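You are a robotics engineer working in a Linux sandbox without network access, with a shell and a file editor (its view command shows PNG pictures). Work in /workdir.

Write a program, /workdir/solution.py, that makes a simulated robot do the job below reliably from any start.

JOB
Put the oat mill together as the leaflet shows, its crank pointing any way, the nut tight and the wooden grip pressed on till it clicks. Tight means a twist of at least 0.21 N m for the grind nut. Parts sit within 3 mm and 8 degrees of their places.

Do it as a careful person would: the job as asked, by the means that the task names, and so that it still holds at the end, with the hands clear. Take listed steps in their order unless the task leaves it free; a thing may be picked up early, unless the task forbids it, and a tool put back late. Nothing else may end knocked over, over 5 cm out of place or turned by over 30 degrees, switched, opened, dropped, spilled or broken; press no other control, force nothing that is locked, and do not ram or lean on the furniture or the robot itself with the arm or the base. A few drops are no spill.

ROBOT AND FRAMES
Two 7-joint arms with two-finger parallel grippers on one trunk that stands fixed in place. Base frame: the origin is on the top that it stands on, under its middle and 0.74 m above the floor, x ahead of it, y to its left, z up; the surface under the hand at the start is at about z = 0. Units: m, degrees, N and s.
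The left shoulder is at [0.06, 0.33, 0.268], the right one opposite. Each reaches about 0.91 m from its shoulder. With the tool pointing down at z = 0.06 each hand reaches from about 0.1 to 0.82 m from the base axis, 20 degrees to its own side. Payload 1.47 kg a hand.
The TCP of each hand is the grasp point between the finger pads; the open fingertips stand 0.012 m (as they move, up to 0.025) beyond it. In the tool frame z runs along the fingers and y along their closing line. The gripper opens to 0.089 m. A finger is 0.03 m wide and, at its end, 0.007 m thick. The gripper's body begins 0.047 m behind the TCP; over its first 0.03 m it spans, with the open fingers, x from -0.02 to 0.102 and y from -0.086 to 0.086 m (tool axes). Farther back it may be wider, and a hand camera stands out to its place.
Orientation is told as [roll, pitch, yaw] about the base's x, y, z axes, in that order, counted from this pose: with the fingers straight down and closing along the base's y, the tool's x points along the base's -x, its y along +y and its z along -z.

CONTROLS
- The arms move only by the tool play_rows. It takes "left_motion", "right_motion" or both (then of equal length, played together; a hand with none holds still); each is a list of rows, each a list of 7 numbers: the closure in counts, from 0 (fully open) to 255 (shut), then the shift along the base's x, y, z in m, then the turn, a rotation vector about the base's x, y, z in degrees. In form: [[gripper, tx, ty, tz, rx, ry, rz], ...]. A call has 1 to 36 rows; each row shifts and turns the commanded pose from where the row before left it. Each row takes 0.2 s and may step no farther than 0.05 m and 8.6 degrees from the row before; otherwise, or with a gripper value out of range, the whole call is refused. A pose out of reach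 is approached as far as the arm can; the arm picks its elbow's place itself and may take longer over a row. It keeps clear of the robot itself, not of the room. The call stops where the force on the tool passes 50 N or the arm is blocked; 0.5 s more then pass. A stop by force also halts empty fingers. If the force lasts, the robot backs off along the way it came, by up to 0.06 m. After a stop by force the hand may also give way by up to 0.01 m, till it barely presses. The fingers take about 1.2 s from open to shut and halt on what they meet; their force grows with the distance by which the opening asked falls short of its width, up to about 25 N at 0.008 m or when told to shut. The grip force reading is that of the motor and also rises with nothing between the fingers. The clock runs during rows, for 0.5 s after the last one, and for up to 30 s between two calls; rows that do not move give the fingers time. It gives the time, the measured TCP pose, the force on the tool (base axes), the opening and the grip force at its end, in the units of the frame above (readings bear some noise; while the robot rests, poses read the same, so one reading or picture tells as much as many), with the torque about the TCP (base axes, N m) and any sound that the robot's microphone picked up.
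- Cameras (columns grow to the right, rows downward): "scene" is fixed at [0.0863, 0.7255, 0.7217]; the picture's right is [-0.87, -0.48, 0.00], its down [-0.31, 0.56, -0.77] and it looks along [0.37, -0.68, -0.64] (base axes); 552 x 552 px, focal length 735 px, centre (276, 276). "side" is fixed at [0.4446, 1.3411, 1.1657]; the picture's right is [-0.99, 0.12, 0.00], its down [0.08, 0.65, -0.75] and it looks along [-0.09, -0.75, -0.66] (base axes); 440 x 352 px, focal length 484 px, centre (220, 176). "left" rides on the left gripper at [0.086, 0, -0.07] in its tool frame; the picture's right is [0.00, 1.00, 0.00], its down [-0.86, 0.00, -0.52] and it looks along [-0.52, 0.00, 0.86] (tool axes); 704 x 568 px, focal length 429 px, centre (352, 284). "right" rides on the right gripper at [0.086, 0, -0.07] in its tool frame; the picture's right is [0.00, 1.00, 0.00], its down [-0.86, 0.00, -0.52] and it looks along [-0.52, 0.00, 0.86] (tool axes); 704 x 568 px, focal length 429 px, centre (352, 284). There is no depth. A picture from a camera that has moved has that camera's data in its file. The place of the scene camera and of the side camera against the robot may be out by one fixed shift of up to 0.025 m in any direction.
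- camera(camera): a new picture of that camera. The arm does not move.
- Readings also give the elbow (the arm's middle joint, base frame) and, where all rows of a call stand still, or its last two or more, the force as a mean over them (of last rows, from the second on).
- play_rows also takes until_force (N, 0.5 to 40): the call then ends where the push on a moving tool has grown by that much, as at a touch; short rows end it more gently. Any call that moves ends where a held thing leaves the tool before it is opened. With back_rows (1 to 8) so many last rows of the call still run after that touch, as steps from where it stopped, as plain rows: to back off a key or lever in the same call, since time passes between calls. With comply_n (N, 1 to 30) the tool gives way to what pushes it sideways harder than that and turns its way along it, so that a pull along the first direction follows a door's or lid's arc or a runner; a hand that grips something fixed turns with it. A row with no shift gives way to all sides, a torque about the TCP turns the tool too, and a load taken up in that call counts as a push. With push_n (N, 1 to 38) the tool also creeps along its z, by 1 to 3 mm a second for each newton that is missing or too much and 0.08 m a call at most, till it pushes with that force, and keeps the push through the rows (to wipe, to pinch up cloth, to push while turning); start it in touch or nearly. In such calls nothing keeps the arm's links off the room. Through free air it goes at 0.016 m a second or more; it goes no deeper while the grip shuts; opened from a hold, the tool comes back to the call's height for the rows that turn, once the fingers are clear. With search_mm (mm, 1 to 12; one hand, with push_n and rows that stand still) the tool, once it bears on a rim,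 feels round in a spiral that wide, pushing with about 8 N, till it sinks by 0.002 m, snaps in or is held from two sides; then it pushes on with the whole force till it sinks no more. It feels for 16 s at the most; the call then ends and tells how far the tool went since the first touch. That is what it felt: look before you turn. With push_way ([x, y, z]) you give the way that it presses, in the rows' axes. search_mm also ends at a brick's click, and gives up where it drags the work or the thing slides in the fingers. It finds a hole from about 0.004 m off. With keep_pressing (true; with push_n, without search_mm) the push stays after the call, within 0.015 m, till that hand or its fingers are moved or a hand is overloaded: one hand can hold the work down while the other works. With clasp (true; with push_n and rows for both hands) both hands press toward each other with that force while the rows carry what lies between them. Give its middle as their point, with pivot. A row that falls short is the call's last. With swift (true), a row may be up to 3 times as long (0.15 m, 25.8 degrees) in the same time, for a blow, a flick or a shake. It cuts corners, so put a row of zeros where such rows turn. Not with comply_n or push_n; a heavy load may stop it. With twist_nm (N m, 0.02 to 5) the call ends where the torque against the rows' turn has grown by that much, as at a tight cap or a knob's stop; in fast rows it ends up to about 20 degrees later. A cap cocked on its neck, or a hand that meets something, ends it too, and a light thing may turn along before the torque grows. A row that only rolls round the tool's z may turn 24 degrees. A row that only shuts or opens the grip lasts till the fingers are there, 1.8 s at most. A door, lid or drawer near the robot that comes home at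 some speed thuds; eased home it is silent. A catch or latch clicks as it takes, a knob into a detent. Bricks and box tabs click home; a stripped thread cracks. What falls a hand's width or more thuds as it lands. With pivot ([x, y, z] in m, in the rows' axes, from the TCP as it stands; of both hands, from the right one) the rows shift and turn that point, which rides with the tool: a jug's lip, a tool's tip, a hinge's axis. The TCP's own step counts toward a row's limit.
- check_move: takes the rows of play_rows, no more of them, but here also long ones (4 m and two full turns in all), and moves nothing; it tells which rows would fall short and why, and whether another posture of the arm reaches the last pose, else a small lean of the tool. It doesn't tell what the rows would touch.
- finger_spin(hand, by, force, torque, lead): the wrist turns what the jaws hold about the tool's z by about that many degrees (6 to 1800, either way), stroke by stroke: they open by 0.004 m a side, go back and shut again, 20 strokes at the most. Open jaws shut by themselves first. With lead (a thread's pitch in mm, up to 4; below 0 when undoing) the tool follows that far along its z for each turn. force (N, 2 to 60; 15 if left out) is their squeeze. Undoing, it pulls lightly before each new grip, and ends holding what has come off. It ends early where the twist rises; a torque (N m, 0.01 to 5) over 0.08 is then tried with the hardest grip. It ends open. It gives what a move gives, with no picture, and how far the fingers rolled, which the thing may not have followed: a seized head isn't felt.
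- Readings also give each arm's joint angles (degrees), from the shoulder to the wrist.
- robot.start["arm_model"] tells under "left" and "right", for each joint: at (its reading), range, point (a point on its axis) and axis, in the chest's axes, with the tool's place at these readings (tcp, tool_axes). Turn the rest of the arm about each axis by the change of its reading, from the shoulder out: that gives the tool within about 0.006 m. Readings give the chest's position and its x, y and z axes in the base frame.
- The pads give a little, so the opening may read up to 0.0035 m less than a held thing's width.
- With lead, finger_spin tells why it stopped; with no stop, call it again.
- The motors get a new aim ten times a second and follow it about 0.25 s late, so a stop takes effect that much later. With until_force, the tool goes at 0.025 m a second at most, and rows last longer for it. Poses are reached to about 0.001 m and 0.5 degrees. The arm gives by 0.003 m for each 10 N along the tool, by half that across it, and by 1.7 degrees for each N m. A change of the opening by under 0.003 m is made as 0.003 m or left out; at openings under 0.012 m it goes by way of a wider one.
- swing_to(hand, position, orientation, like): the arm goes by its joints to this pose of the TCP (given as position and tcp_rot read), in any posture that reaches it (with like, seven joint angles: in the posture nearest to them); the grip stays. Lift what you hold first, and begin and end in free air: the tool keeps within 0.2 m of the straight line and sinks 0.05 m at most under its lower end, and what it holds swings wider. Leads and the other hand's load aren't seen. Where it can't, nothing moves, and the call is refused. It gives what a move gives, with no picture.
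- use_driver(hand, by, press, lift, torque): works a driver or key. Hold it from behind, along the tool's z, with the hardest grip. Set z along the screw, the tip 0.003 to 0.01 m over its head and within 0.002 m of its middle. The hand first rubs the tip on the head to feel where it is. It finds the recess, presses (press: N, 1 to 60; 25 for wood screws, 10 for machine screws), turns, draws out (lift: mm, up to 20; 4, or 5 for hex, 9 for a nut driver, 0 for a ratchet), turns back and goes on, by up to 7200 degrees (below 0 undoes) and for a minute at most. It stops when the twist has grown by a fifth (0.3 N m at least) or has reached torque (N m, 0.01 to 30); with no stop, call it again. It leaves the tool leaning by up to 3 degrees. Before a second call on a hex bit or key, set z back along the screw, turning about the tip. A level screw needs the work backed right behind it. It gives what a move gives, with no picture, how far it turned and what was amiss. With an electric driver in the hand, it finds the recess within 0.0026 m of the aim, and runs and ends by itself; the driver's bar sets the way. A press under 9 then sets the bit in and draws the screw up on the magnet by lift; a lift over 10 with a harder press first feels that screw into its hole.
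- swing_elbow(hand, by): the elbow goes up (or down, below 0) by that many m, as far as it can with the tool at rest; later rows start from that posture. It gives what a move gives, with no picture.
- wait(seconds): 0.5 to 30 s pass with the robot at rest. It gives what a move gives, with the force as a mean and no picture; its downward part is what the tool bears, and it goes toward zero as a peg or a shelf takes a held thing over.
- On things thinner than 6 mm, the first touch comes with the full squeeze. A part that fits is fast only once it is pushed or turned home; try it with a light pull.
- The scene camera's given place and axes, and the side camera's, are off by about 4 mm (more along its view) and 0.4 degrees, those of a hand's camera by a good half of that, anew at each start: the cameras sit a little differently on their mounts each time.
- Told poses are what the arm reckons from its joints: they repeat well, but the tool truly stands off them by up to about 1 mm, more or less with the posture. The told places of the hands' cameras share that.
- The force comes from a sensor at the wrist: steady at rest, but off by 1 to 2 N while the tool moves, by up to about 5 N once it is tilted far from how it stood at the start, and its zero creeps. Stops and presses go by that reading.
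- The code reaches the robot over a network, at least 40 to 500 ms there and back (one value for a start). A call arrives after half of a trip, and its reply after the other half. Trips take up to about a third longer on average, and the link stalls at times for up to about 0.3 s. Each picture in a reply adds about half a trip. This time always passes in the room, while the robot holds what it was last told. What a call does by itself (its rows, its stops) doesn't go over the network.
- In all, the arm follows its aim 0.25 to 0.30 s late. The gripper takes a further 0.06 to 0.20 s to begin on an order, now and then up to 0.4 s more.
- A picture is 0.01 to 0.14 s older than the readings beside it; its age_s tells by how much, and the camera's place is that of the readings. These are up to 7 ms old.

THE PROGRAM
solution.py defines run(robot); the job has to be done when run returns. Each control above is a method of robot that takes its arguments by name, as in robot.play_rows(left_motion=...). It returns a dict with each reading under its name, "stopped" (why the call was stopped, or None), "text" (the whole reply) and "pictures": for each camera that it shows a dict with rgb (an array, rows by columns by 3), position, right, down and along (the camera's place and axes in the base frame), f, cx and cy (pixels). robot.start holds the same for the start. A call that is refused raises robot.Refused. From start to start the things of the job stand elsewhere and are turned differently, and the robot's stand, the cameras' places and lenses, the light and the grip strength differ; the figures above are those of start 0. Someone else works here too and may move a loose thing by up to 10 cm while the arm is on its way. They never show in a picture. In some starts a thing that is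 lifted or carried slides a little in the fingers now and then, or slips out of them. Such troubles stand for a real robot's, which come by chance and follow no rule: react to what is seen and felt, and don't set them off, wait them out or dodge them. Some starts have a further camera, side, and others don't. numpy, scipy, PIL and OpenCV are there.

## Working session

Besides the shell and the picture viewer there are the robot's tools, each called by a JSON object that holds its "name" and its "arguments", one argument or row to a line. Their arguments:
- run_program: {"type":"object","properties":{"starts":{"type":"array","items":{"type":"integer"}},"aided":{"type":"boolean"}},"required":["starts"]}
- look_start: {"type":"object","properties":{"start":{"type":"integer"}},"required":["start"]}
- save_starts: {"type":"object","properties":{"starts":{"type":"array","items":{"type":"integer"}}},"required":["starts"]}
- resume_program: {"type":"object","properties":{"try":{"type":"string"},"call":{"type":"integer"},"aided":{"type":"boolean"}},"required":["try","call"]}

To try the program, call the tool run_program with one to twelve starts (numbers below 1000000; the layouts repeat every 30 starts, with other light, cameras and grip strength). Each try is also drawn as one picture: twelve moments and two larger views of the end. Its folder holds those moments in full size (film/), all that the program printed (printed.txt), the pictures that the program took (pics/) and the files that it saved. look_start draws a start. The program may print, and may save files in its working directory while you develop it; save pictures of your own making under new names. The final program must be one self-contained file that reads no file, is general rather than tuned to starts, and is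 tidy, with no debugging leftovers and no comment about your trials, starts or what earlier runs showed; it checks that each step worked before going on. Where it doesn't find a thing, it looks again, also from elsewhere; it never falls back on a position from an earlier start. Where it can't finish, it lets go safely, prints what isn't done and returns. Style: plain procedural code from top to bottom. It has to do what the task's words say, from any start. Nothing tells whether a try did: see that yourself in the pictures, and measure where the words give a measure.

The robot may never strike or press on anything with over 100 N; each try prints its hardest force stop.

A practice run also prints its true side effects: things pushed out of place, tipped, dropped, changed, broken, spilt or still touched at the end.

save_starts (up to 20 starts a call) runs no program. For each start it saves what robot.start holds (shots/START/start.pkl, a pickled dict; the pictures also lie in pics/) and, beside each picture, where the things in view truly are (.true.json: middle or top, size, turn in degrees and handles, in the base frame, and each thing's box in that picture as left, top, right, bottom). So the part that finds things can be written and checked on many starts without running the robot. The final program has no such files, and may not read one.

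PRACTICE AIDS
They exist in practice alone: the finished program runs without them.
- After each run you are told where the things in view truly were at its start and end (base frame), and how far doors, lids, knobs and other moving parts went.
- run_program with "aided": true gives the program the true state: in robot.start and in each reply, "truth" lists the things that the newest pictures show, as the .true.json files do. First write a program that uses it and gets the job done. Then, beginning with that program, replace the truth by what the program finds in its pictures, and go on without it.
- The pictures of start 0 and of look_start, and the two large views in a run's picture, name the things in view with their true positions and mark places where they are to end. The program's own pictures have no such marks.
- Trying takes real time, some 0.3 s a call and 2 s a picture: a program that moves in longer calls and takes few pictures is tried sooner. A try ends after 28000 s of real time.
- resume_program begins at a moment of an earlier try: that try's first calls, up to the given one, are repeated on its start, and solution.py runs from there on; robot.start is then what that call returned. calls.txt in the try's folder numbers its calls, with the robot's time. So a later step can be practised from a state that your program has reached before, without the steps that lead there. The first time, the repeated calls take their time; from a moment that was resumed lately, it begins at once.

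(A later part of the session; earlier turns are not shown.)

{"name": "run_program", "arguments": {
  "starts": [226,227,228,229,230,231,232,233]
}}

```text
start 226: the program ran to its end; ended at 1240 s after 471 calls; force stops 0; side effects: none; picture: runs/039_start226/film.png
truly, at the start (base frame, m): mill stand middle [0.292, -0.116, 0.085], turned -99.0 degrees; flour pan middle [0.422, 0.228, 0.023], turned 76.0 degrees; grey bed stone middle [0.21, 0.135, 0.016], turned -138.0 degrees; square drive sleeve middle [0.418, -0.445, 0.044], turned -90.0 degrees; beige runner stone middle [0.262, 0.238, 0.021], turned -15.0 degrees; copper hopper middle [0.327, -0.34, 0.026], turned 13.0 degrees; black crank middle [0.418, -0.324, 0.033], turned -90.0 degrees; white collar middle [0.203, -0.424, 0.005], turned -2.0 degrees; grind nut middle [0.247, -0.32, 0.018], turned -113.0 degrees; wooden grip middle [0.427, -0.487, 0.023], turned -151.0 degrees; parts board middle [0.343, 0.175, 0.005], turned -90.0 degrees; parts board middle [0.343, -0.375, 0.013], turned -90.0 degrees; oat mill leaflet middle [0.582, -0.119, 0.133], turned -90.0 degrees; teal washcloth middle [0.305, -0.58, 0.023], its own corners [[0.3, -0.589, 0.003], [0.413, -0.602, 0.005], [0.354, -0.633, 0.036], [0.176, -0.607, 0.003]], 26% lying open
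truly, at the end (base frame, m): mill stand middle [0.292, -0.116, 0.085], turned -99.0 degrees; flour pan middle [0.293, -0.117, 0.031], turned 30.0 degrees; grey bed stone middle [0.292, -0.116, 0.065], turned -102.0 degrees; square drive sleeve middle [0.292, -0.116, 0.107], turned -27.0 degrees; beige runner stone middle [0.293, -0.116, 0.085], turned -28.0 degrees; copper hopper middle [0.292, -0.116, 0.112], turned 62.0 degrees; black crank middle [0.318, -0.13, 0.14], turned -28.0 degrees; white collar middle [0.292, -0.115, 0.148], turned 5.0 degrees; grind nut middle [0.292, -0.116, 0.16], turned -32.0 degrees; wooden grip middle [0.351, -0.147, 0.151], turned -144.0 degrees
Mishap: the grey bed stone is not in the fingers
Mishap: the beige runner stone is not in the fingers
Mishap: the copper hopper is not in the fingers
Mishap: the fingers can't get round the white collar
The oat mill is put together.

start 227: the program ran to its end; ended at 1034 s after 477 calls; force stops 0; side effects: none; picture: runs/039_start227/film.png
truly, at the start (base frame, m): mill stand middle [0.282, -0.097, 0.085], turned 140.0 degrees; flour pan middle [0.37, 0.23, 0.023], turned 39.0 degrees; grey bed stone middle [0.208, 0.092, 0.019], turned -136.0 degrees; square drive sleeve middle [0.368, -0.445, 0.044], turned -90.0 degrees; beige runner stone middle [0.133, 0.211, 0.011], turned -107.0 degrees; copper hopper middle [0.272, -0.472, 0.026], turned 146.0 degrees; black crank middle [0.368, -0.324, 0.033], turned -90.0 degrees; white collar middle [0.168, -0.365, 0.011], turned 82.0 degrees; grind nut middle [0.217, -0.368, 0.018], turned 75.0 degrees; wooden grip middle [0.226, -0.275, 0.023], turned 155.0 degrees; oat mill leaflet middle [0.543,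 -0.1, 0.133], turned -90.0 degrees; parts board middle [0.293, -0.375, 0.013], turned -90.0 degrees; parts board middle [0.289, 0.181, 0.005], turned -82.0 degrees; teal washcloth middle [0.255, -0.58, 0.023], its own corners [[0.25, -0.589, 0.003], [0.363, -0.602, 0.005], [0.304, -0.633, 0.036], [0.126, -0.607, 0.003]], 26% lying open
truly, at the end (base frame, m): mill stand middle [0.282, -0.097, 0.085], turned 140.0 degrees; flour pan middle [0.283, -0.098, 0.031], turned -22.0 degrees; grey bed stone middle [0.282, -0.097, 0.065], turned -167.0 degrees; square drive sleeve middle [0.283, -0.097, 0.108], turned -16.0 degrees; beige runner stone middle [0.283, -0.098, 0.085], turned -16.0 degrees; copper hopper middle [0.283, -0.097, 0.112], turned -107.0 degrees; black crank middle [0.311, -0.105, 0.14], turned -15.0 degrees; white collar middle [0.283, -0.098, 0.148], turned 168.0 degrees; grind nut middle [0.282, -0.097, 0.16], turned 176.0 degrees; wooden grip middle [0.346, -0.115, 0.151], turned 159.0 degrees
The oat mill is put together.

start 228: the program ran to its end; ended at 1106 s after 458 calls; force stops 0; side effects: none; picture: runs/039_start228/film.png
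truly, at the start (base frame, m): mill stand middle [0.422, 0.018, 0.085], turned -60.0 degrees; flour pan middle [0.466, 0.388, 0.023], turned -62.0 degrees; grey bed stone middle [0.284, 0.254, 0.019], turned -86.0 degrees; square drive sleeve middle [0.464, -0.363, 0.044], turned -95.0 degrees; beige runner stone middle [0.289, 0.334, 0.021], turned -23.0 degrees; copper hopper middle [0.401, -0.183, 0.026], turned -177.0 degrees; black crank middle [0.473, -0.243, 0.033], turned -95.0 degrees; white collar middle [0.295, -0.247, 0.015], turned 144.0 degrees; grind nut middle [0.258, -0.188, 0.008], turned 46.0 degrees; wooden grip middle [0.401, -0.392, 0.023], turned 80.0 degrees; parts board middle [0.396, 0.295, 0.005], turned -86.0 degrees; parts board middle [0.394, -0.288, 0.013], turned -95.0 degrees; oat mill leaflet middle [0.643, 0.0, 0.133], turned -90.0 degrees; teal washcloth middle [0.355, -0.48, 0.023], its own corners [[0.35, -0.489, 0.003], [0.463, -0.502, 0.005], [0.404, -0.533, 0.036], [0.226, -0.507, 0.003]], 26% lying open
truly, at the end (base frame, m): mill stand middle [0.422, 0.018, 0.085], turned -60.0 degrees; flour pan middle [0.422, 0.018, 0.031], turned -122.0 degrees; grey bed stone middle [0.422, 0.018, 0.065], turned -59.0 degrees; square drive sleeve middle [0.422, 0.018, 0.108], turned -31.0 degrees; beige runner stone middle [0.422, 0.018, 0.085], turned -31.0 degrees; copper hopper middle [0.423, 0.018, 0.112], turned -121.0 degrees; black crank middle [0.447, 0.004, 0.14], turned -30.0 degrees; white collar middle [0.422, 0.018, 0.148], turned 126.0 degrees; grind nut middle [0.422, 0.018, 0.16], turned -58.0 degrees; wooden grip middle [0.479, -0.015, 0.151], turned 49.0 degrees
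Mishap: the grey bed stone is not in the fingers
Mishap: the grey bed stone is not in the fingers
Mishap: the wooden grip is not in the fingers
The oat mill is put together.

start 229: the program ran to its end; ended at 922 s after 388 calls; force stops 0; side effects: none; picture: runs/039_start229/film.png
truly, at the start (base frame, m): mill stand middle [0.348, -0.081, 0.085], turned -104.0 degrees; flour pan middle [0.473, 0.238, 0.023], turned -18.0 degrees; grey bed stone middle [0.24, 0.167, 0.009], turned 152.0 degrees; square drive sleeve middle [0.468, -0.445, 0.044], turned -90.0 degrees; beige runner stone middle [0.318, 0.205, 0.021], turned -90.0 degrees; copper hopper middle [0.388, -0.265, 0.026], turned -96.0 degrees; black crank middle [0.468, -0.324, 0.033], turned -90.0 degrees; white collar middle [0.152, -0.345, 0.005], turned 11.0 degrees; grind nut middle [0.306, -0.385, 0.018], turned -33.0 degrees; wooden grip middle [0.308, -0.455, 0.023], turned -37.0 degrees; parts board middle [0.393, -0.375, 0.013], turned -90.0 degrees; parts board middle [0.393, 0.175, 0.005], turned -90.0 degrees; teal washcloth middle [0.355, -0.58, 0.023], its own corners [[0.35, -0.589, 0.003], [0.463, -0.602, 0.005], [0.404, -0.633, 0.036], [0.226, -0.607, 0.003]], 26% lying open; oat mill leaflet middle [0.651, -0.108, 0.133], turned -90.0 degrees
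truly, at the end (base frame, m): mill stand middle [0.348, -0.081, 0.085], turned -104.0 degrees; flour pan middle [0.348, -0.082, 0.031], turned -78.0 degrees; grey bed stone middle [0.349, -0.082, 0.065], turned -178.0 degrees; square drive sleeve middle [0.348, -0.082, 0.108], turned -30.0 degrees; beige runner stone middle [0.348, -0.082, 0.085], turned -119.0 degrees; copper hopper middle [0.349, -0.082, 0.112], turned -30.0 degrees; black crank middle [0.374, -0.096, 0.14], turned -30.0 degrees; white collar middle [0.348, -0.081, 0.148], turned -83.0 degrees; grind nut middle [0.348, -0.081, 0.16], turned -109.0 degrees; wooden grip middle [0.406, -0.115, 0.151], turned -75.0 degrees
Mishap: the fingers can't get round the white collar
The oat mill is put together.

start 230: the program ran to its end; ended at 1076 s after 402 calls; force stops 0; side effects: none; picture: runs/039_start230/film.png
truly, at the start (base frame, m): mill stand middle [0.408, -0.019, 0.085], turned -116.0 degrees; flour pan middle [0.506, 0.298, 0.023], turned 92.0 degrees; grey bed stone middle [0.323, 0.205, 0.019], turned -90.0 degrees; square drive sleeve middle [0.46, -0.33, 0.044], turned -90.0 degrees; beige runner stone middle [0.289, 0.309, 0.021], turned -94.0 degrees; copper hopper middle [0.384, -0.18, 0.026], turned 25.0 degrees; black crank middle [0.459, -0.209, 0.033], turned -90.0 degrees; white collar middle [0.304, -0.304, 0.015], turned -84.0 degrees; grind nut middle [0.252, -0.228, 0.009], turned -67.0 degrees; wooden grip middle [0.372, -0.292, 0.023], turned 143.0 degrees; parts board middle [0.384, -0.261, 0.013], turned -90.0 degrees; parts board middle [0.393, 0.275, 0.005], turned -90.0 degrees; oat mill leaflet middle [0.646, -0.048, 0.133],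 turned -90.0 degrees
truly, at the end (base frame, m): mill stand middle [0.408, -0.019, 0.085], turned -116.0 degrees; flour pan middle [0.409, -0.019, 0.031], turned 30.0 degrees; grey bed stone middle [0.408, -0.02, 0.065], turned -135.0 degrees; square drive sleeve middle [0.408, -0.02, 0.108], turned -46.0 degrees; beige runner stone middle [0.408, -0.019, 0.085], turned -135.0 degrees; copper hopper middle [0.408, -0.02, 0.112], turned 44.0 degrees; black crank middle [0.427, -0.041, 0.14], turned -48.0 degrees; white collar middle [0.408, -0.019, 0.148], turned -68.0 degrees; grind nut middle [0.408, -0.019, 0.16], turned 165.0 degrees; wooden grip middle [0.452, -0.068, 0.151], turned -111.0 degrees
Mishap: the grind nut is not in the fingers
The oat mill is put together.

start 231: the program ran to its end; ended at 935 s after 391 calls; force stops 0; side effects: none; picture: runs/039_start231/film.png
truly, at the start (base frame, m): mill stand middle [0.33, -0.072, 0.085], turned 65.0 degrees; flour pan middle [0.473, 0.266, 0.023], turned 180.0 degrees; grey bed stone middle [0.193, 0.133, 0.009], turned -146.0 degrees; square drive sleeve middle [0.418, -0.395, 0.044], turned -90.0 degrees; beige runner stone middle [0.199, 0.234, 0.011], turned 164.0 degrees; copper hopper middle [0.318, -0.231, 0.026], turned 140.0 degrees; black crank middle [0.418, -0.274, 0.033], turned -90.0 degrees; white collar middle [0.162, -0.237, 0.005], turned -169.0 degrees; grind nut middle [0.165, -0.292, 0.008], turned -72.0 degrees; wooden grip middle [0.287, -0.384, 0.023], turned 178.0 degrees; parts board middle [0.343, -0.325, 0.013], turned -90.0 degrees; oat mill leaflet middle [0.598, -0.04, 0.133], turned -90.0 degrees; parts board middle [0.348, 0.198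, 0.005], turned -92.0 degrees; teal washcloth middle [0.305, -0.53, 0.023], its own corners [[0.3, -0.539, 0.003], [0.413, -0.552, 0.005], [0.354, -0.583, 0.036], [0.176, -0.557, 0.003]], 26% lying open
truly, at the end (base frame, m): mill stand middle [0.33, -0.072, 0.085], turned 65.0 degrees; flour pan middle [0.331, -0.072, 0.031], turned 120.0 degrees; grey bed stone middle [0.33, -0.072, 0.065], turned -90.0 degrees; square drive sleeve middle [0.33, -0.072, 0.107], turned -34.0 degrees; beige runner stone middle [0.331, -0.072, 0.085], turned -34.0 degrees; copper hopper middle [0.33, -0.071, 0.112], turned 145.0 degrees; black crank middle [0.354, -0.087, 0.14], turned -34.0 degrees; white collar middle [0.33, -0.072, 0.148], turned 174.0 degrees; grind nut middle [0.33, -0.072, 0.16], turned -164.0 degrees; wooden grip middle [0.385, -0.108, 0.151], turned -148.0 degrees
The oat mill is put together.

start 232: the program ran to its end; ended at 1911 s after 900 calls; force stops 0; side effects: none; picture: runs/039_start232/film.png
truly, at the start (base frame, m): mill stand middle [0.197, 0.039, 0.085], turned -29.0 degrees; flour pan middle [0.322, 0.238, 0.023], turned -19.0 degrees; grey bed stone middle [0.159, 0.2, 0.016], turned -46.0 degrees; square drive sleeve middle [0.368, -0.345, 0.044], turned -90.0 degrees; beige runner stone middle [0.157, 0.287, 0.017], turned -80.0 degrees; copper hopper middle [0.306, -0.362, 0.026], turned 133.0 degrees; black crank middle [0.368, -0.224, 0.033], turned -90.0 degrees; white collar middle [0.213, -0.188, 0.015], turned 167.0 degrees; grind nut middle [0.126, -0.249, 0.008], turned -171.0 degrees; wooden grip middle [0.22, -0.285, 0.023], turned 145.0 degrees; oat mill leaflet middle [0.543, -0.022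, 0.133], turned -90.0 degrees; parts board middle [0.293, 0.275, 0.005], turned -90.0 degrees; parts board middle [0.293, -0.275, 0.013], turned -90.0 degrees
truly, at the end (base frame, m): mill stand middle [0.197, 0.039, 0.085], turned -29.0 degrees; flour pan middle [0.197, 0.039, 0.031], turned -64.0 degrees; grey bed stone middle [0.196, 0.039, 0.065], turned 30.0 degrees; square drive sleeve middle [0.197, 0.039, 0.108], turned 102.0 degrees; beige runner stone middle [0.197, 0.04, 0.085], turned 14.0 degrees; copper hopper middle [0.197, 0.04, 0.112], turned 102.0 degrees; black crank middle [0.202, 0.011, 0.14], turned -78.0 degrees; white collar middle [0.197, 0.039, 0.148], turned 122.0 degrees; grind nut middle [0.197, 0.039, 0.16], turned 39.0 degrees; wooden grip middle [0.21, -0.026, 0.151], turned 140.0 degrees
Mishap: the square drive sleeve is not in the fingers
Mishap: the fingers can't get round the square drive sleeve
Mishap: the beige runner stone can't be put on with this hold
Mishap: the white collar is not in the fingers
Mishap: the white collar is not in the fingers
Mishap: the grind nut is not in the fingers
The oat mill is put together.

start 233: the program ran to its end; ended at 1179 s after 423 calls; force stops 0; side effects: none; picture: runs/039_start233/film.png
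truly, at the start (base frame, m): mill stand middle [0.325, -0.162, 0.085], turned 100.0 degrees; flour pan middle [0.385, 0.223, 0.023], turned -151.0 degrees; grey bed stone middle [0.236, 0.183, 0.019], turned -66.0 degrees; square drive sleeve middle [0.42, -0.483, 0.044], turned -90.0 degrees; beige runner stone middle [0.205, 0.103, 0.016], turned 177.0 degrees; copper hopper middle [0.335, -0.335, 0.026], turned -121.0 degrees; black crank middle [0.42, -0.362, 0.033], turned -90.0 degrees; white collar middle [0.153, -0.399, 0.005], turned -16.0 degrees; grind nut middle [0.259, -0.379, 0.018], turned -94.0 degrees; wooden grip middle [0.299, -0.496, 0.023], turned 28.0 degrees; oat mill leaflet middle [0.595, -0.052, 0.133], turned -91.0 degrees; parts board middle [0.354, 0.133, 0.005], turned -91.0 degrees; teal washcloth middle [0.305, -0.63, 0.023], its own corners [[0.3, -0.639, 0.003], [0.413, -0.652, 0.005], [0.354, -0.683, 0.036], [0.176, -0.657, 0.003]], 26% lying open; parts board middle [0.345, -0.413, 0.013], turned -90.0 degrees
truly, at the end (base frame, m): mill stand middle [0.325, -0.162, 0.085], turned 100.0 degrees; flour pan middle [0.326, -0.163, 0.031], turned 141.0 degrees; grey bed stone middle [0.325, -0.163, 0.065], turned -175.0 degrees; square drive sleeve middle [0.325, -0.163, 0.108], turned -31.0 degrees; beige runner stone middle [0.326, -0.163, 0.085], turned -120.0 degrees; copper hopper middle [0.325, -0.163, 0.112], turned -121.0 degrees; black crank middle [0.35, -0.178, 0.14], turned -31.0 degrees; white collar middle [0.325, -0.162, 0.148], turned 29.0 degrees; grind nut middle [0.325, -0.162, 0.16], turned 26.0 degrees; wooden grip middle [0.382, -0.197, 0.151], turned -97.0 degrees; bath bomb press leaflet middle [0.592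, 0.3, 0.893], turned -90.0 degrees
Mishap: the grey bed stone is not in the fingers
Mishap: the grey bed stone is not in the fingers
Mishap: the copper hopper is not in the fingers
The oat mill is put together.
```

View /workdir/runs/039_start232/film.png

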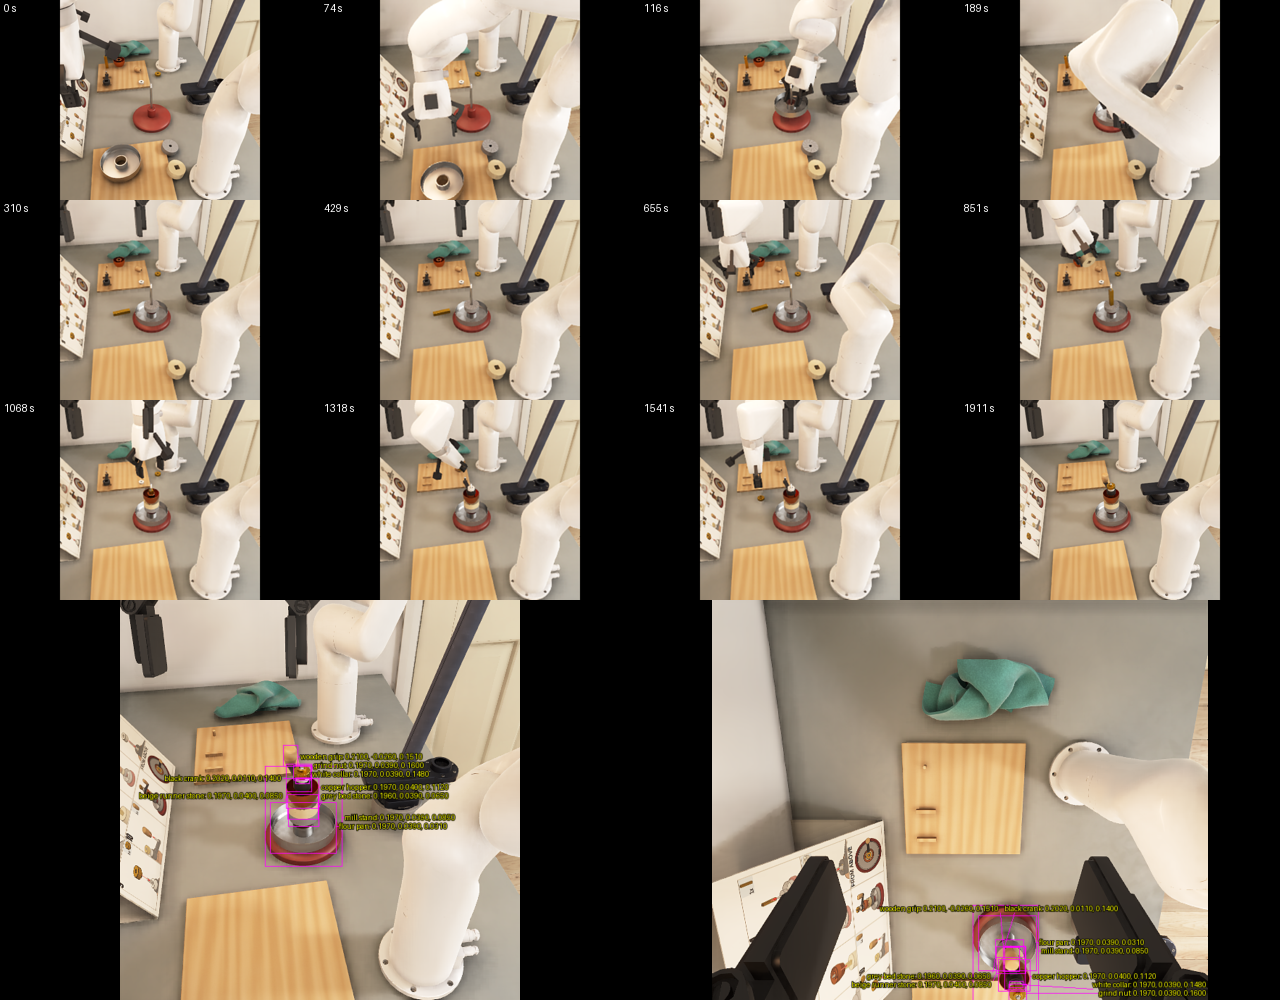

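```bash
cd /workdir && cat src/p6_job.py
```

```text
# ---------------------------------------------------------------- putting the parts on

NUT_TWIST = 0.28
NUT_LEAD = 0.00125


def target_of(name):
    """The part whose top a part goes over, and the height at which they meet."""
    if name in ("runner", "hopper", "crank"):
        return "sleeve", 0.141
    return {"pan": ("stand", 0.056), "grip": ("crank", 0.153)}.get(name, ("stand", SHAFT_TIP))


def best_swing(world, pictures, pose):
    """Swings the crank round the shaft till its arm fits."""
    for swung, tolerance in ((np.arange(-180, 180, 2), 0.0015), (np.arange(-5, 5.1, 0.25), 0.0004)):
        rotations = np.array([turn(EZ, angle) @ pose[1] for angle in swung])
        support, views = edge_support(world, pictures, CRANK_ARM, np.tile(pose[0], (len(swung), 1)), rotations, tolerance)
        support *= np.minimum(views / len(pictures) / 0.7, 1)
        pose = pose[0], rotations[np.argmax(support - np.minimum(np.abs(swung) * 0.004, 0.15))]
    return pose


def aim_for(world, name, pictures):
    """The point, and for a square the turn, at which the held part has to enter."""
    target, _ = target_of(name)
    body = {"form": PARTS[target]["form"], "pose": world["poses"][target], "pictures": pictures,
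            "firm": stiffness((0.002, 0.002, 0.0005), (0.02, 0.02, 3))}
    if target == "sleeve":
        body["form"] = SLEEVE_TOP
        body["pose"] = best_spin(world, "sleeve", pictures, body["pose"])
    elif target == "crank":
        body["pose"] = best_swing(world, pictures, body["pose"])
    elif name != "pan":
        body["form"] = SHAFT
    fit(world, [body], [0.002, 0.0015, 0.001, 0.0007])
    support = edge_support(world, pictures, body["form"], body["pose"][0][None], body["pose"][1][None], 0.0004)[0][0]
    log("  aim", target, round(support, 2), body["pose"][0] * 1000, (body["pose"][0] - world["poses"][target][0]) * 1000, round(heading(body["pose"][1][:, 0]), 1), round(heading(world["poses"][target][1][:, 0]), 1))  #DBG
    show(world, pictures, body["form"], body["pose"], name + "_aim")  #DBG
    world["poses"][target] = body["pose"][0] * (1, 1, 0) + EZ * world["poses"][target][0][2], body["pose"][1]
    point = compose(body["pose"], (CRANK_PIN, np.eye(3)))[0] if target == "crank" else body["pose"][0]
    return point * (1, 1, 0), heading(body["pose"][1][:, 0])


def fitting_route(world, name, yaw):
    """The tool's poses for two looks at the mill, over it and at the seat."""
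    seat = seat_of(world, name, yaw)
    high = tool_for(world, shifted(seat, EZ * (SHAFT_TIP + 0.014 - seat[0][2])))
    back, side = unit(high[1][:, 0] * (-1, -1, 0)) * (PARTS[name]["radius"] + 0.028), high[1][:, 1] * 0.033
    down, lean = tool_for(world, seat), present_hold(world)[0][1]
    looking = high[0], turn(high[1][:, 1], (12 - lean) * (lean < -7)) @ high[1]
    return [shifted(looking, back + side), shifted(looking, back - side), high, shifted(down, (high[0] - down[0]) / 2), down]


def go_to_mill(robot, world, name):
    """Carries the held part over the mill and measures both; gives the part's pose at the height of the table."""
    hand = world["held"]["hand"]
    FAKE.discard(name)  #DBG
    for _ in range(4):
        square = target_of(name)[0] == "sleeve"
        yaws = heading(world["poses"]["sleeve"][1][:, 0]) + np.arange(0, 360, 90) if square else np.arange(0, 360, 15)
        routes, solids = [fitting_route(world, name, yaw) for yaw in yaws], solids_of(world, name)
        room = np.min([room_for([route[k] for route in routes], hand_spheres(width_of(name) + 0.006), solids)
                       for k in range(5)], 0)
        log("  fitting room", room.max().round(4), "lean", round(present_hold(world)[0][1], 1))  #DBG
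        fine = np.flatnonzero(room > 0.0005)
        index = go(robot, world, hand, [routes[k] for k in fine], np.maximum(0.004 - room[fine], 0) * 300,
                   loaded_hand(world), solids) if len(fine) else None
        if index is None:
            raise Trouble("the %s can't be put on with this hold" % PARTS[name]["title"])
        route, yaw = routes[fine[index]], yaws[fine[index]]
        drop_hook(robot, world, 2)  #DBG
        check_hold(world)
        if not can_follow(robot, world, hand, *route[1:]):
            continue
        pictures = [take_picture(robot, world, hand)]
        move(robot, world, hand, route[1], 0.02)
        check_hold(world)
        pictures.append(take_picture(robot, world, hand))
        before, seat = world["held"]["pose"], seat_of(world, name)[0]
        look_in_hand(world, pictures)
        slid = difference(world["held"]["pose"], before)
        for picture in pictures:
            carried = placed(PARTS[name]["solids"], compose(picture["tool"], world["held"]["pose"]), 0.002)
            picture["hidden by"] = carried + stack_solids(world)
        moved = look_at_mill(world, pictures)
        if moved is None:
            raise Trouble("the mill is not where it was")
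        if moved < 0.012 and np.linalg.norm(slid * (1, 1, 1, 0.06, 0.06, 0.06)) < 0.006:
            point, facing = aim_for(world, name, pictures)
            if square:
                yaw = facing + 90 * round(wrap(heading(held_pose(world)[1][:, 0]) - facing) / 90)
            if np.linalg.norm((point - seat)[:2]) < 0.015:
                return point, turn(EZ, yaw)
    raise Trouble("the %s can't be lined up" % PARTS[name]["title"])


def feel_in(robot, world, hand):
    """Lets the tool feel for the hole."""
    play(robot, world, hand, [[world["closure"][hand], 0, 0, 0, 0, 0, 0]] * 2, push_n=8, search_mm=3.5, push_way=[0, 0, -1])
    log("    SEARCH", [l for l in world["reading"]["text"].split("\n") if not l.startswith(("left", "chest", "right", "t:"))], held_pose(world)[0] * 1000)  #DBG
    check_hold(world)


def height_of_held(world):
    return held_pose(world)[0][2]


def enter(robot, world, name, aim):
    """Brings the held part's hole onto what goes into it; tells whether it has gone in."""
    hand, entry = world["held"]["hand"], target_of(name)[1]
    move(robot, world, hand, tool_for(world, shifted(aim, EZ * (SHAFT_TIP + 0.012))), 0.02)
    if entry < SHAFT_TIP and name != "grip":
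        move(robot, world, hand, tool_for(world, shifted(aim, EZ * (SHAFT_TIP + 0.005))))
        if lower(robot, world, hand, height_of_held(world) - entry - 0.006, 0.004, 5):
            return False
    move(robot, world, hand, tool_for(world, shifted(aim, EZ * (entry + 0.003))), 0.012)
    for depth, force in ((0.011, 3.5), (0.008, 6)):
        if not lower(robot, world, hand, depth, 0.001, force) or height_of_held(world) < entry - 0.0055:
            return True
    feel_in(robot, world, hand)
    return height_of_held(world) < entry - 0.004


def slide_home(robot, world, name):
    """Lowers a part that has gone in till it rests; tells whether that is at its seat."""
    hand, seat = world["held"]["hand"], PARTS[name]["seat"]
    for attempt in range(4):
        if attempt == 2:
            feel_in(robot, world, hand)
        if height_of_held(world) > seat + 0.006:
            lower(robot, world, hand, height_of_held(world) - seat - 0.004, 0.003, 7)
        if height_of_held(world) < seat + 0.008:
            lower(robot, world, hand, max(height_of_held(world) - seat + 0.003, 0.002), 0.001, 3.5)
        if height_of_held(world) < seat + (0.005 if attempt else 0.0022):
            return True
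    return False


def tighten(robot, world, hand):
    """Turns the nut, which is on the shaft and between the fingers, till it is tight."""
    start, nut = world["aim"][hand], world["poses"]["nut"]
    for _ in range(6):
        take_reply(world, robot.finger_spin(hand=hand, by=720, force=15, torque=NUT_TWIST, lead=NUT_LEAD * 1000))
        raw(world, "spin")  #DBG
        world["aim"][hand], world["closure"][hand] = tool_pose(world, hand), closure_for(opening_of(world, hand))
        position, R = world["aim"][hand]
        world["poses"]["nut"] = shifted(nut, EZ * (position[2] - start[0][2]))
        stop, above = world["reading"]["stopped"] or "", world["poses"]["nut"][0][2] - PARTS["nut"]["seat"]
        log("  spin", stop, world["reading"]["fingers rolled"], position * 1000, R[:, 2], round(above * 1000, 1), world["heard"])  #DBG
        if stop or above < -0.008:
            break
        move(robot, world, hand, (position, upright_to(-R[:, 2]).T @ R))
    rise(robot, world, hand, 0.05)
    look_at(world, "nut", [take_picture(robot, world, hand)])
    if "torque asked for" not in stop or not is_seated(world, "nut"):
        raise Trouble("the grind nut is not tight")
    world["fast"].add("nut")


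def has_clicked(world):
    return any(sound in world["heard"] for sound in ("snap", "click"))


def press_home(robot, world):
    """Presses the grip, which sits on its pin, with shut fingertips till it clicks."""
    top = world["poses"]["grip"][0] + EZ * (PARTS["grip"]["height"] + fingertip(0))
    routes = [[(top + EZ * up, tool_rotation(yaw)) for up in (0.035, 0)] for yaw in range(0, 360, 15)]
    for hand in sorted(HANDS, key=lambda hand: hand in world["parked"]):
        park(robot, world, other_hand(hand))
        if go(robot, world, hand, routes, np.zeros(len(routes)), OPEN_HAND, solids_of(world)) is not None:
            break
    else:
        raise Trouble("the wooden grip is out of reach")
    if look_at(world, "grip", [take_picture(robot, world, hand)]) < FAINT or not has_gone_in(world, "grip"):
        world["last seen"]["grip"] = world["poses"].pop("grip")[0]
        raise Trouble("the wooden grip is not on its pin")
    set_fingers(robot, world, hand, 0)
    top = world["poses"]["grip"][0] + EZ * (PARTS["grip"]["height"] + fingertip(0))
    move(robot, world, hand, (top + EZ * 0.007, world["aim"][hand][1]), 0.01)
    rest = force_on(world, hand)
    if lower(robot, world, hand, 0.014, 0.001, 3):
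        for _ in range(16):
            push = force_on(world, hand) - rest
            log("  press", push, tool_pose(world, hand)[0] * 1000, world["heard"])  #DBG
            if has_clicked(world) or push[2] > 42:
                world["fast"].add("grip")
                break
            move(robot, world, hand, shifted(world["aim"][hand], push * (0.0004, 0.0004, 0) - 0.003 * EZ), 0.0012)
    rise(robot, world, hand, 0.08)
    set_fingers(robot, world, hand, FULL_OPENING)
    score, world["poses"]["grip"] = search_shaft(world, "grip", [take_picture(robot, world, hand)])
    if score < 0.3 or not is_seated(world, "grip"):
        world["fast"].discard("grip")
    if "grip" not in world["fast"]:
        raise Trouble("the wooden grip has not clicked")


def put_on(robot, world, name):
    hand = world["held"]["hand"]
    for _ in range(3):
        aim = go_to_mill(robot, world, name)
        world["heard"] = ""
        if enter(robot, world, name, aim):
            if name == "nut":
                lower(robot, world, hand, 0.006, 0.001, 3)
                world["poses"]["nut"], world["held"] = held_pose(world), None
                dump(world, "nut_on")  #DBG
                return tighten(robot, world, hand)
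            if name == "grip":
                hub = world["poses"]["crank"][0]
                world["poses"]["crank"] = hub, turn(EZ, heading(held_pose(world)[0] - hub))
            if slide_home(robot, world, name) or name == "grip":
                let_go(robot, world, SHAFT_TIP + 0.025 - PARTS[name]["seat"])
                if look_at(world, name, [take_picture(robot, world, hand)]) < FAINT:
                    find_again(robot, world, name)
                return
        world["held"]["sure"] = False
        rise(robot, world, hand, SHAFT_TIP + 0.015 - height_of_held(world))
    raise Trouble("the %s does not go on" % PARTS[name]["title"])


def is_seated(world, name):
    position, R = world["poses"][name]
    return on_shaft(world, name) and abs(position[2] - PARTS[name]["seat"]) < 0.003 and R[2, 2] > 0.99


def has_gone_in(world, name):
    """Whether a part needs no more carrying."""
    if name in ("nut", "grip"):
        return on_shaft(world, name) and world["poses"][name][0][2] < target_of(name)[1] - 0.003
    return is_seated(world, name)


def free_hands(robot, world):
    """After a mishap: puts down what is still held, and takes the hands up."""
    held = world["held"]
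    if held and is_holding(world):
        try:
            rise(robot, world, held["hand"], max(SHAFT_TIP + 0.015 - height_of_held(world), 0))
            set_down(robot, world)
        except (Trouble, robot.Refused) as trouble:
            print("Mishap:", trouble)
    if world["held"] and not is_holding(world):
        world["last seen"][held["name"]] = held_pose(world)[0]
        del world["poses"][held["name"]]
        world["held"] = None
        set_fingers(robot, world, held["hand"], gape_for(held["name"]))
    for hand in HANDS:
        height = tool_pose(world, hand)[0][2]
        if world["held"] is None and height < 0.2:
            rise(robot, world, hand, 0.22 - height)


def advance(robot, world, name):
    """Does the next thing that a part needs; tells whether it is finished."""
    if world["held"]:
        put_on(robot, world, name)
    elif name not in world["poses"]:
        find_again(robot, world, name)
    elif not has_gone_in(world, name) or name == "nut" and name not in world["fast"]:
        hand, grasp = reach_round(robot, world, name) or (None, None)
        if hand and name == "nut" and has_gone_in(world, name):
            tighten(robot, world, hand)
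        elif hand and has_gone_in(world, name):
            rise(robot, world, hand, SHAFT_TIP + 0.025 - PARTS[name]["seat"])
        elif hand:
            pick_up(robot, world, name, hand)
            if not grasp["direct"]:
                set_down(robot, world)
    elif name == "grip" and name not in world["fast"]:
        press_home(robot, world)
    else:
        return True
    return False


def fit_part(robot, world, name):
    """Gets one part into its place, taking up the thread again after a mishap."""
    mishaps = []
    for _ in range(48):
        try:
            if advance(robot, world, name):
                world["mill"].append(name)
                world["barred"], world["misses"] = {hand: [] for hand in HANDS}, []
                world["poses"][name] = seat_of(world, name, heading(world["poses"][name][1][:, 0]))
                return
        except (Trouble, robot.Refused) as trouble:
            mishaps.append(str(trouble))
            if mishaps.count(str(trouble)) > (2 if "not found" in str(trouble) else 6):
                raise Trouble(str(trouble))
            print("Mishap:", trouble)
            log("MISHAP", trouble)  #DBG
            free_hands(robot, world)
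            world["mishaps"] = world.get("mishaps", 0) + 1; dump(world, "mishap%d" % world["mishaps"])  #DBG
    raise Trouble("the %s is not in its place" % PARTS[name]["title"])


def dump(world, tag):  #DBG
    log("DUMP", tag, "t", world["reading"]["t"])  #DBG
    pickle.dump(dict(world, reading={k: v for k, v in world["reading"].items() if k != "pictures"}), open("world_%s.pkl" % tag, "wb"))  #DBG


def run(robot):
    world = new_world(robot) if not RESUME else dict({"misses": [], "pushed from": []}, **pickle.loads(RESUME), resumed=True)  #DBG
    if RESUME: world.setdefault("off table", [block((0.3, np.mean([b[0][1] for b in world["boards"]]) + 1.02, 0), np.eye(3), (3, 1, 1)), block((-0.55, 0, 0), np.eye(3), (1, 3, 1))])  #DBG
    if RESUME: world["clutter"] = clutter_of(world["leaflet"])  #DBG
    if RESUME: world["room"] = fixed_solids() + [s for s in world["room"] if not (s["round"] or s["centre"][2] < -0.4 or s["centre"][0] < -0.1)]  #DBG
    if "experiment" in globals(): return experiment(robot, world)  #DBG
    #REL world = new_world(robot)
    try:
        if not RESUME: look_round(robot, world)  #DBG
        #REL look_round(robot, world)
        for name in ORDER:
            if name in world["mill"]: continue  #DBG
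            log("=====", name, "t", world["reading"]["t"])  #DBG
            dump(world, name)  #DBG
            fit_part(robot, world, name)
            if name == LAST: return  #DBG
        print("The oat mill is put together.")
    except (Trouble, robot.Refused) as trouble:
        free_hands(robot, world)
        print("Stopped, as %s. Not done: %s." % (
            trouble, ", ".join(PARTS[name]["title"] for name in ORDER if name not in world["mill"])))
    if world["held"]:
        hand = world["held"]["hand"]
        move(robot, world, hand, shifted(world["aim"][hand], -EZ * height_of_held(world)), 0.004, until_force=5)
        let_go(robot, world, 0.1)
    for hand in HANDS:
        park(robot, world, hand)


RESUME = None  #DBG
FAKE = set()  #DBG
LAST = None  #DBG
DROPS = None  #DBG
def drop_hook(robot, world, moment):  #DBG
    if not DROPS or not world["held"]: return  #DBG
    if "drops" not in world:  #DBG
        rng = np.random.default_rng(int(abs(np.sum(world["poses"]["stand"][0])) * 1e7) + DROPS[0])  #DBG
        world["drops"] = {n: int(rng.choice(DROPS[3])) for n in rng.choice(DROPS[2], DROPS[1], replace=False)}; log("DROPS", world["drops"])  #DBG
    name, hand = world["held"]["name"], world["held"]["hand"]  #DBG
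    if world["drops"].get(name) == moment:  #DBG
        del world["drops"][name]; log("DROP", name, moment, held_pose(world)[0]); print("test drop", name, moment)  #DBG
        set_fingers(robot, world, hand, width_of(name) + 0.012); set_fingers(robot, world, hand, 0)  #DBG
```

```bash
cd /workdir && for s in 226 228 233; do echo == $s; ls runs/039_start$s/pics | grep png | tr '\n' ' ' | sed 's/.png//g'; echo; done; head -5 runs/039_start226/calls.txt | cut -c1-200; cat runs/039_start226/pics/010_left.json 2>/dev/null | head -c 600
```

```text
== 226
000_left 000_right 000_scene 000_side 002_left 005_left 007_left 013_right 015_right 018_right 023_left 027_left 033_left 043_left 046_left 049_left 052_left 066_left 070_left 074_left 077_left 081_left 087_left 102_right 105_right 107_right 112_right 115_right 121_right 129_right 131_right 140_right 145_right 148_right 154_right 163_right 166_right 175_right 182_left 185_left 191_left 200_left 203_left 205_left 207_left 211_left 216_left 225_left 227_left 239_left 246_right 250_right 256_right 265_right 267_right 269_right 272_right 275_right 281_right 289_right 291_right 302_right 305_right 308_right 313_right 321_right 323_right 333_right 337_right 340_right 345_right 350_right 353_right 362_right 370_right 375_right 378_right 383_right 390_right 392_right 400_right 405_right 408_right 414_right 417_right 422_right 433_right 435_right 451_right 455_right 458_right 460_right 463_right 468_right 472_right 481_right 485_right 488_right 493_right 500_right 502_right 511_right 514_right 520_right 
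== 228
000_left 000_right 000_scene 000_side 002_left 005_left 007_left 013_right 016_right 018_right 023_left 027_left 033_left 043_left 046_left 059_left 065_left 069_left 073_left 077_left 083_left 093_left 095_left 097_left 101_left 104_left 110_left 122_left 124_left 126_left 130_left 133_left 139_left 148_left 150_left 162_left 169_right 172_right 178_right 185_right 187_right 196_right 204_left 207_left 213_left 220_left 222_left 233_left 241_right 245_right 251_right 257_right 259_right 270_right 273_right 276_right 281_right 290_right 292_right 301_right 305_right 309_right 312_right 315_right 320_right 328_right 330_right 339_right 344_right 348_right 351_right 354_right 359_right 367_right 369_right 372_right 374_right 391_right 395_right 398_right 401_right 404_right 409_right 413_right 422_right 424_right 426_right 429_right 434_right 437_right 440_right 445_right 449_right 458_right 463_right 466_right 471_right 479_right 481_right 491_right 493_right 505_right 
== 233
000_left 000_right 000_scene 000_side 003_left 006_left 008_left 013_right 016_right 018_right 022_left 026_left 032_left 042_left 045_left 059_left 064_left 068_left 074_left 086_left 088_left 091_left 095_left 098_left 104_left 115_left 117_left 119_left 123_left 126_left 132_left 140_left 142_left 155_left 162_right 165_right 171_right 179_right 181_right 191_right 196_left 199_left 202_left 205_left 211_left 217_left 219_left 230_left 238_right 242_right 248_right 257_right 259_right 261_right 264_right 267_right 273_right 281_right 283_right 294_right 297_right 300_right 305_right 314_right 316_right 325_right 329_right 332_right 338_right 345_right 347_right 355_right 361_right 364_right 369_right 380_right 382_right 398_right 402_right 405_right 409_right 413_right 418_right 422_right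 431_right 434_right 438_right 443_right 449_right 451_right 459_right 461_right 472_right 
1 2.1 s swing_to
2 2.4 s camera
3 5.4 s swing_to
4 5.6 s camera
5 8.6 s swing_to
```

```bash
cd /workdir && python3 -c "
from PIL import Image
ims=[('226','140_right'),('228','196_right'),('233','191_right'),('226','129_right'),('228','162_left'),('233','155_left')]
W=Image.new('RGB',(3*440,2*440))
for k,(s,n) in enumerate(ims):
    im=Image.open(f'runs/039_start{s}/pics/{n}.png').convert('RGB').crop((242,30,462,250)).resize((440,440),Image.LANCZOS)
    W.paste(im,(k%3*440,k//3*440))
W.save('v/a.png')
"
```

```text
(no output)
```

View /workdir/v/a.png

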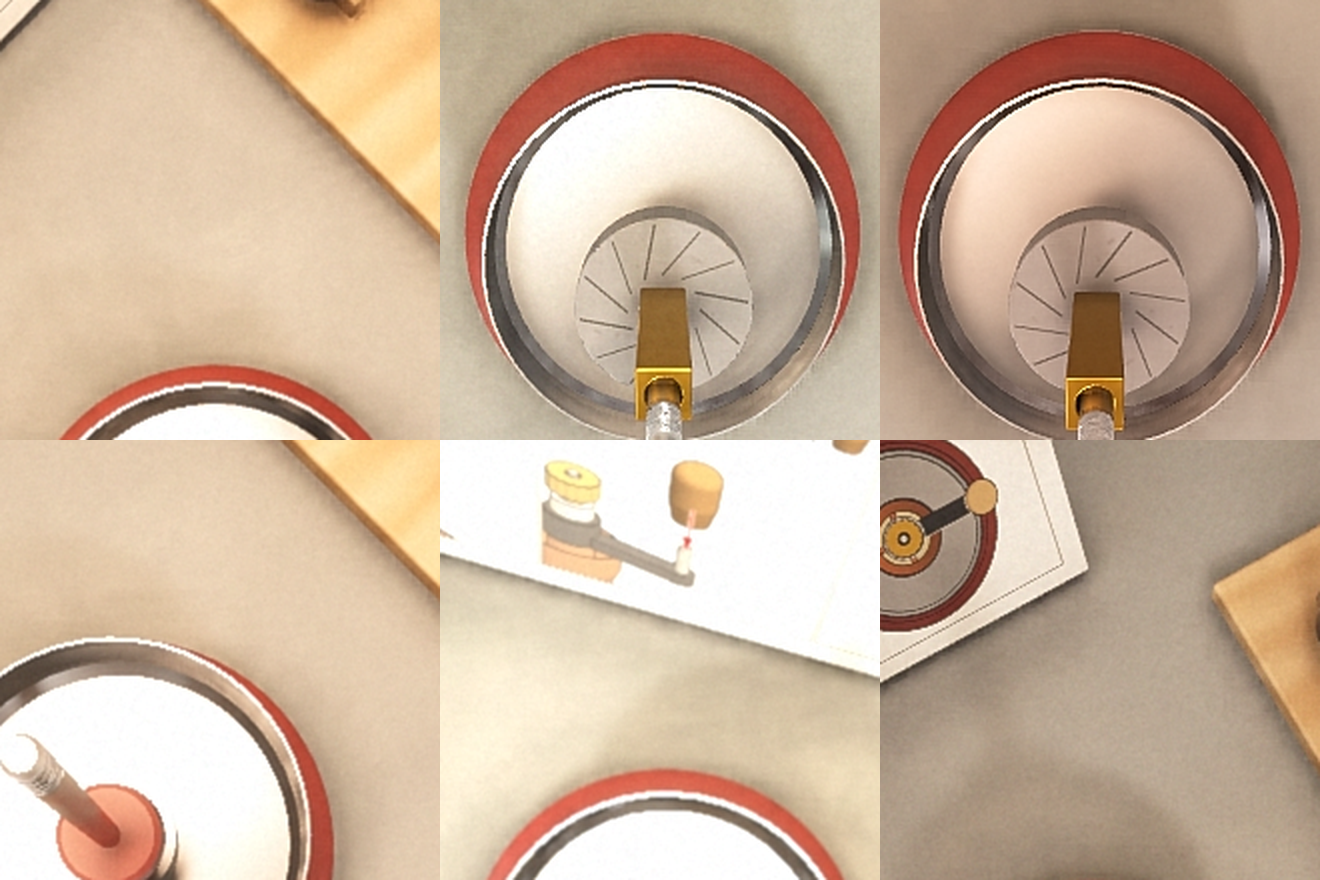

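```bash
cd /workdir && python3 -c "
from PIL import Image
ims=[('226','175_right'),('226','239_left'),('226','302_right')]
W=Image.new('RGB',(3*440,440))
for k,(s,n) in enumerate(ims):
    im=Image.open(f'runs/039_start{s}/pics/{n}.png').convert('RGB').crop((152,40,552,440)).resize((440,440),Image.LANCZOS)
    W.paste(im,(k%3*440,k//3*440))
W.save('v/a.png')
"
```

```text
(no output)
```

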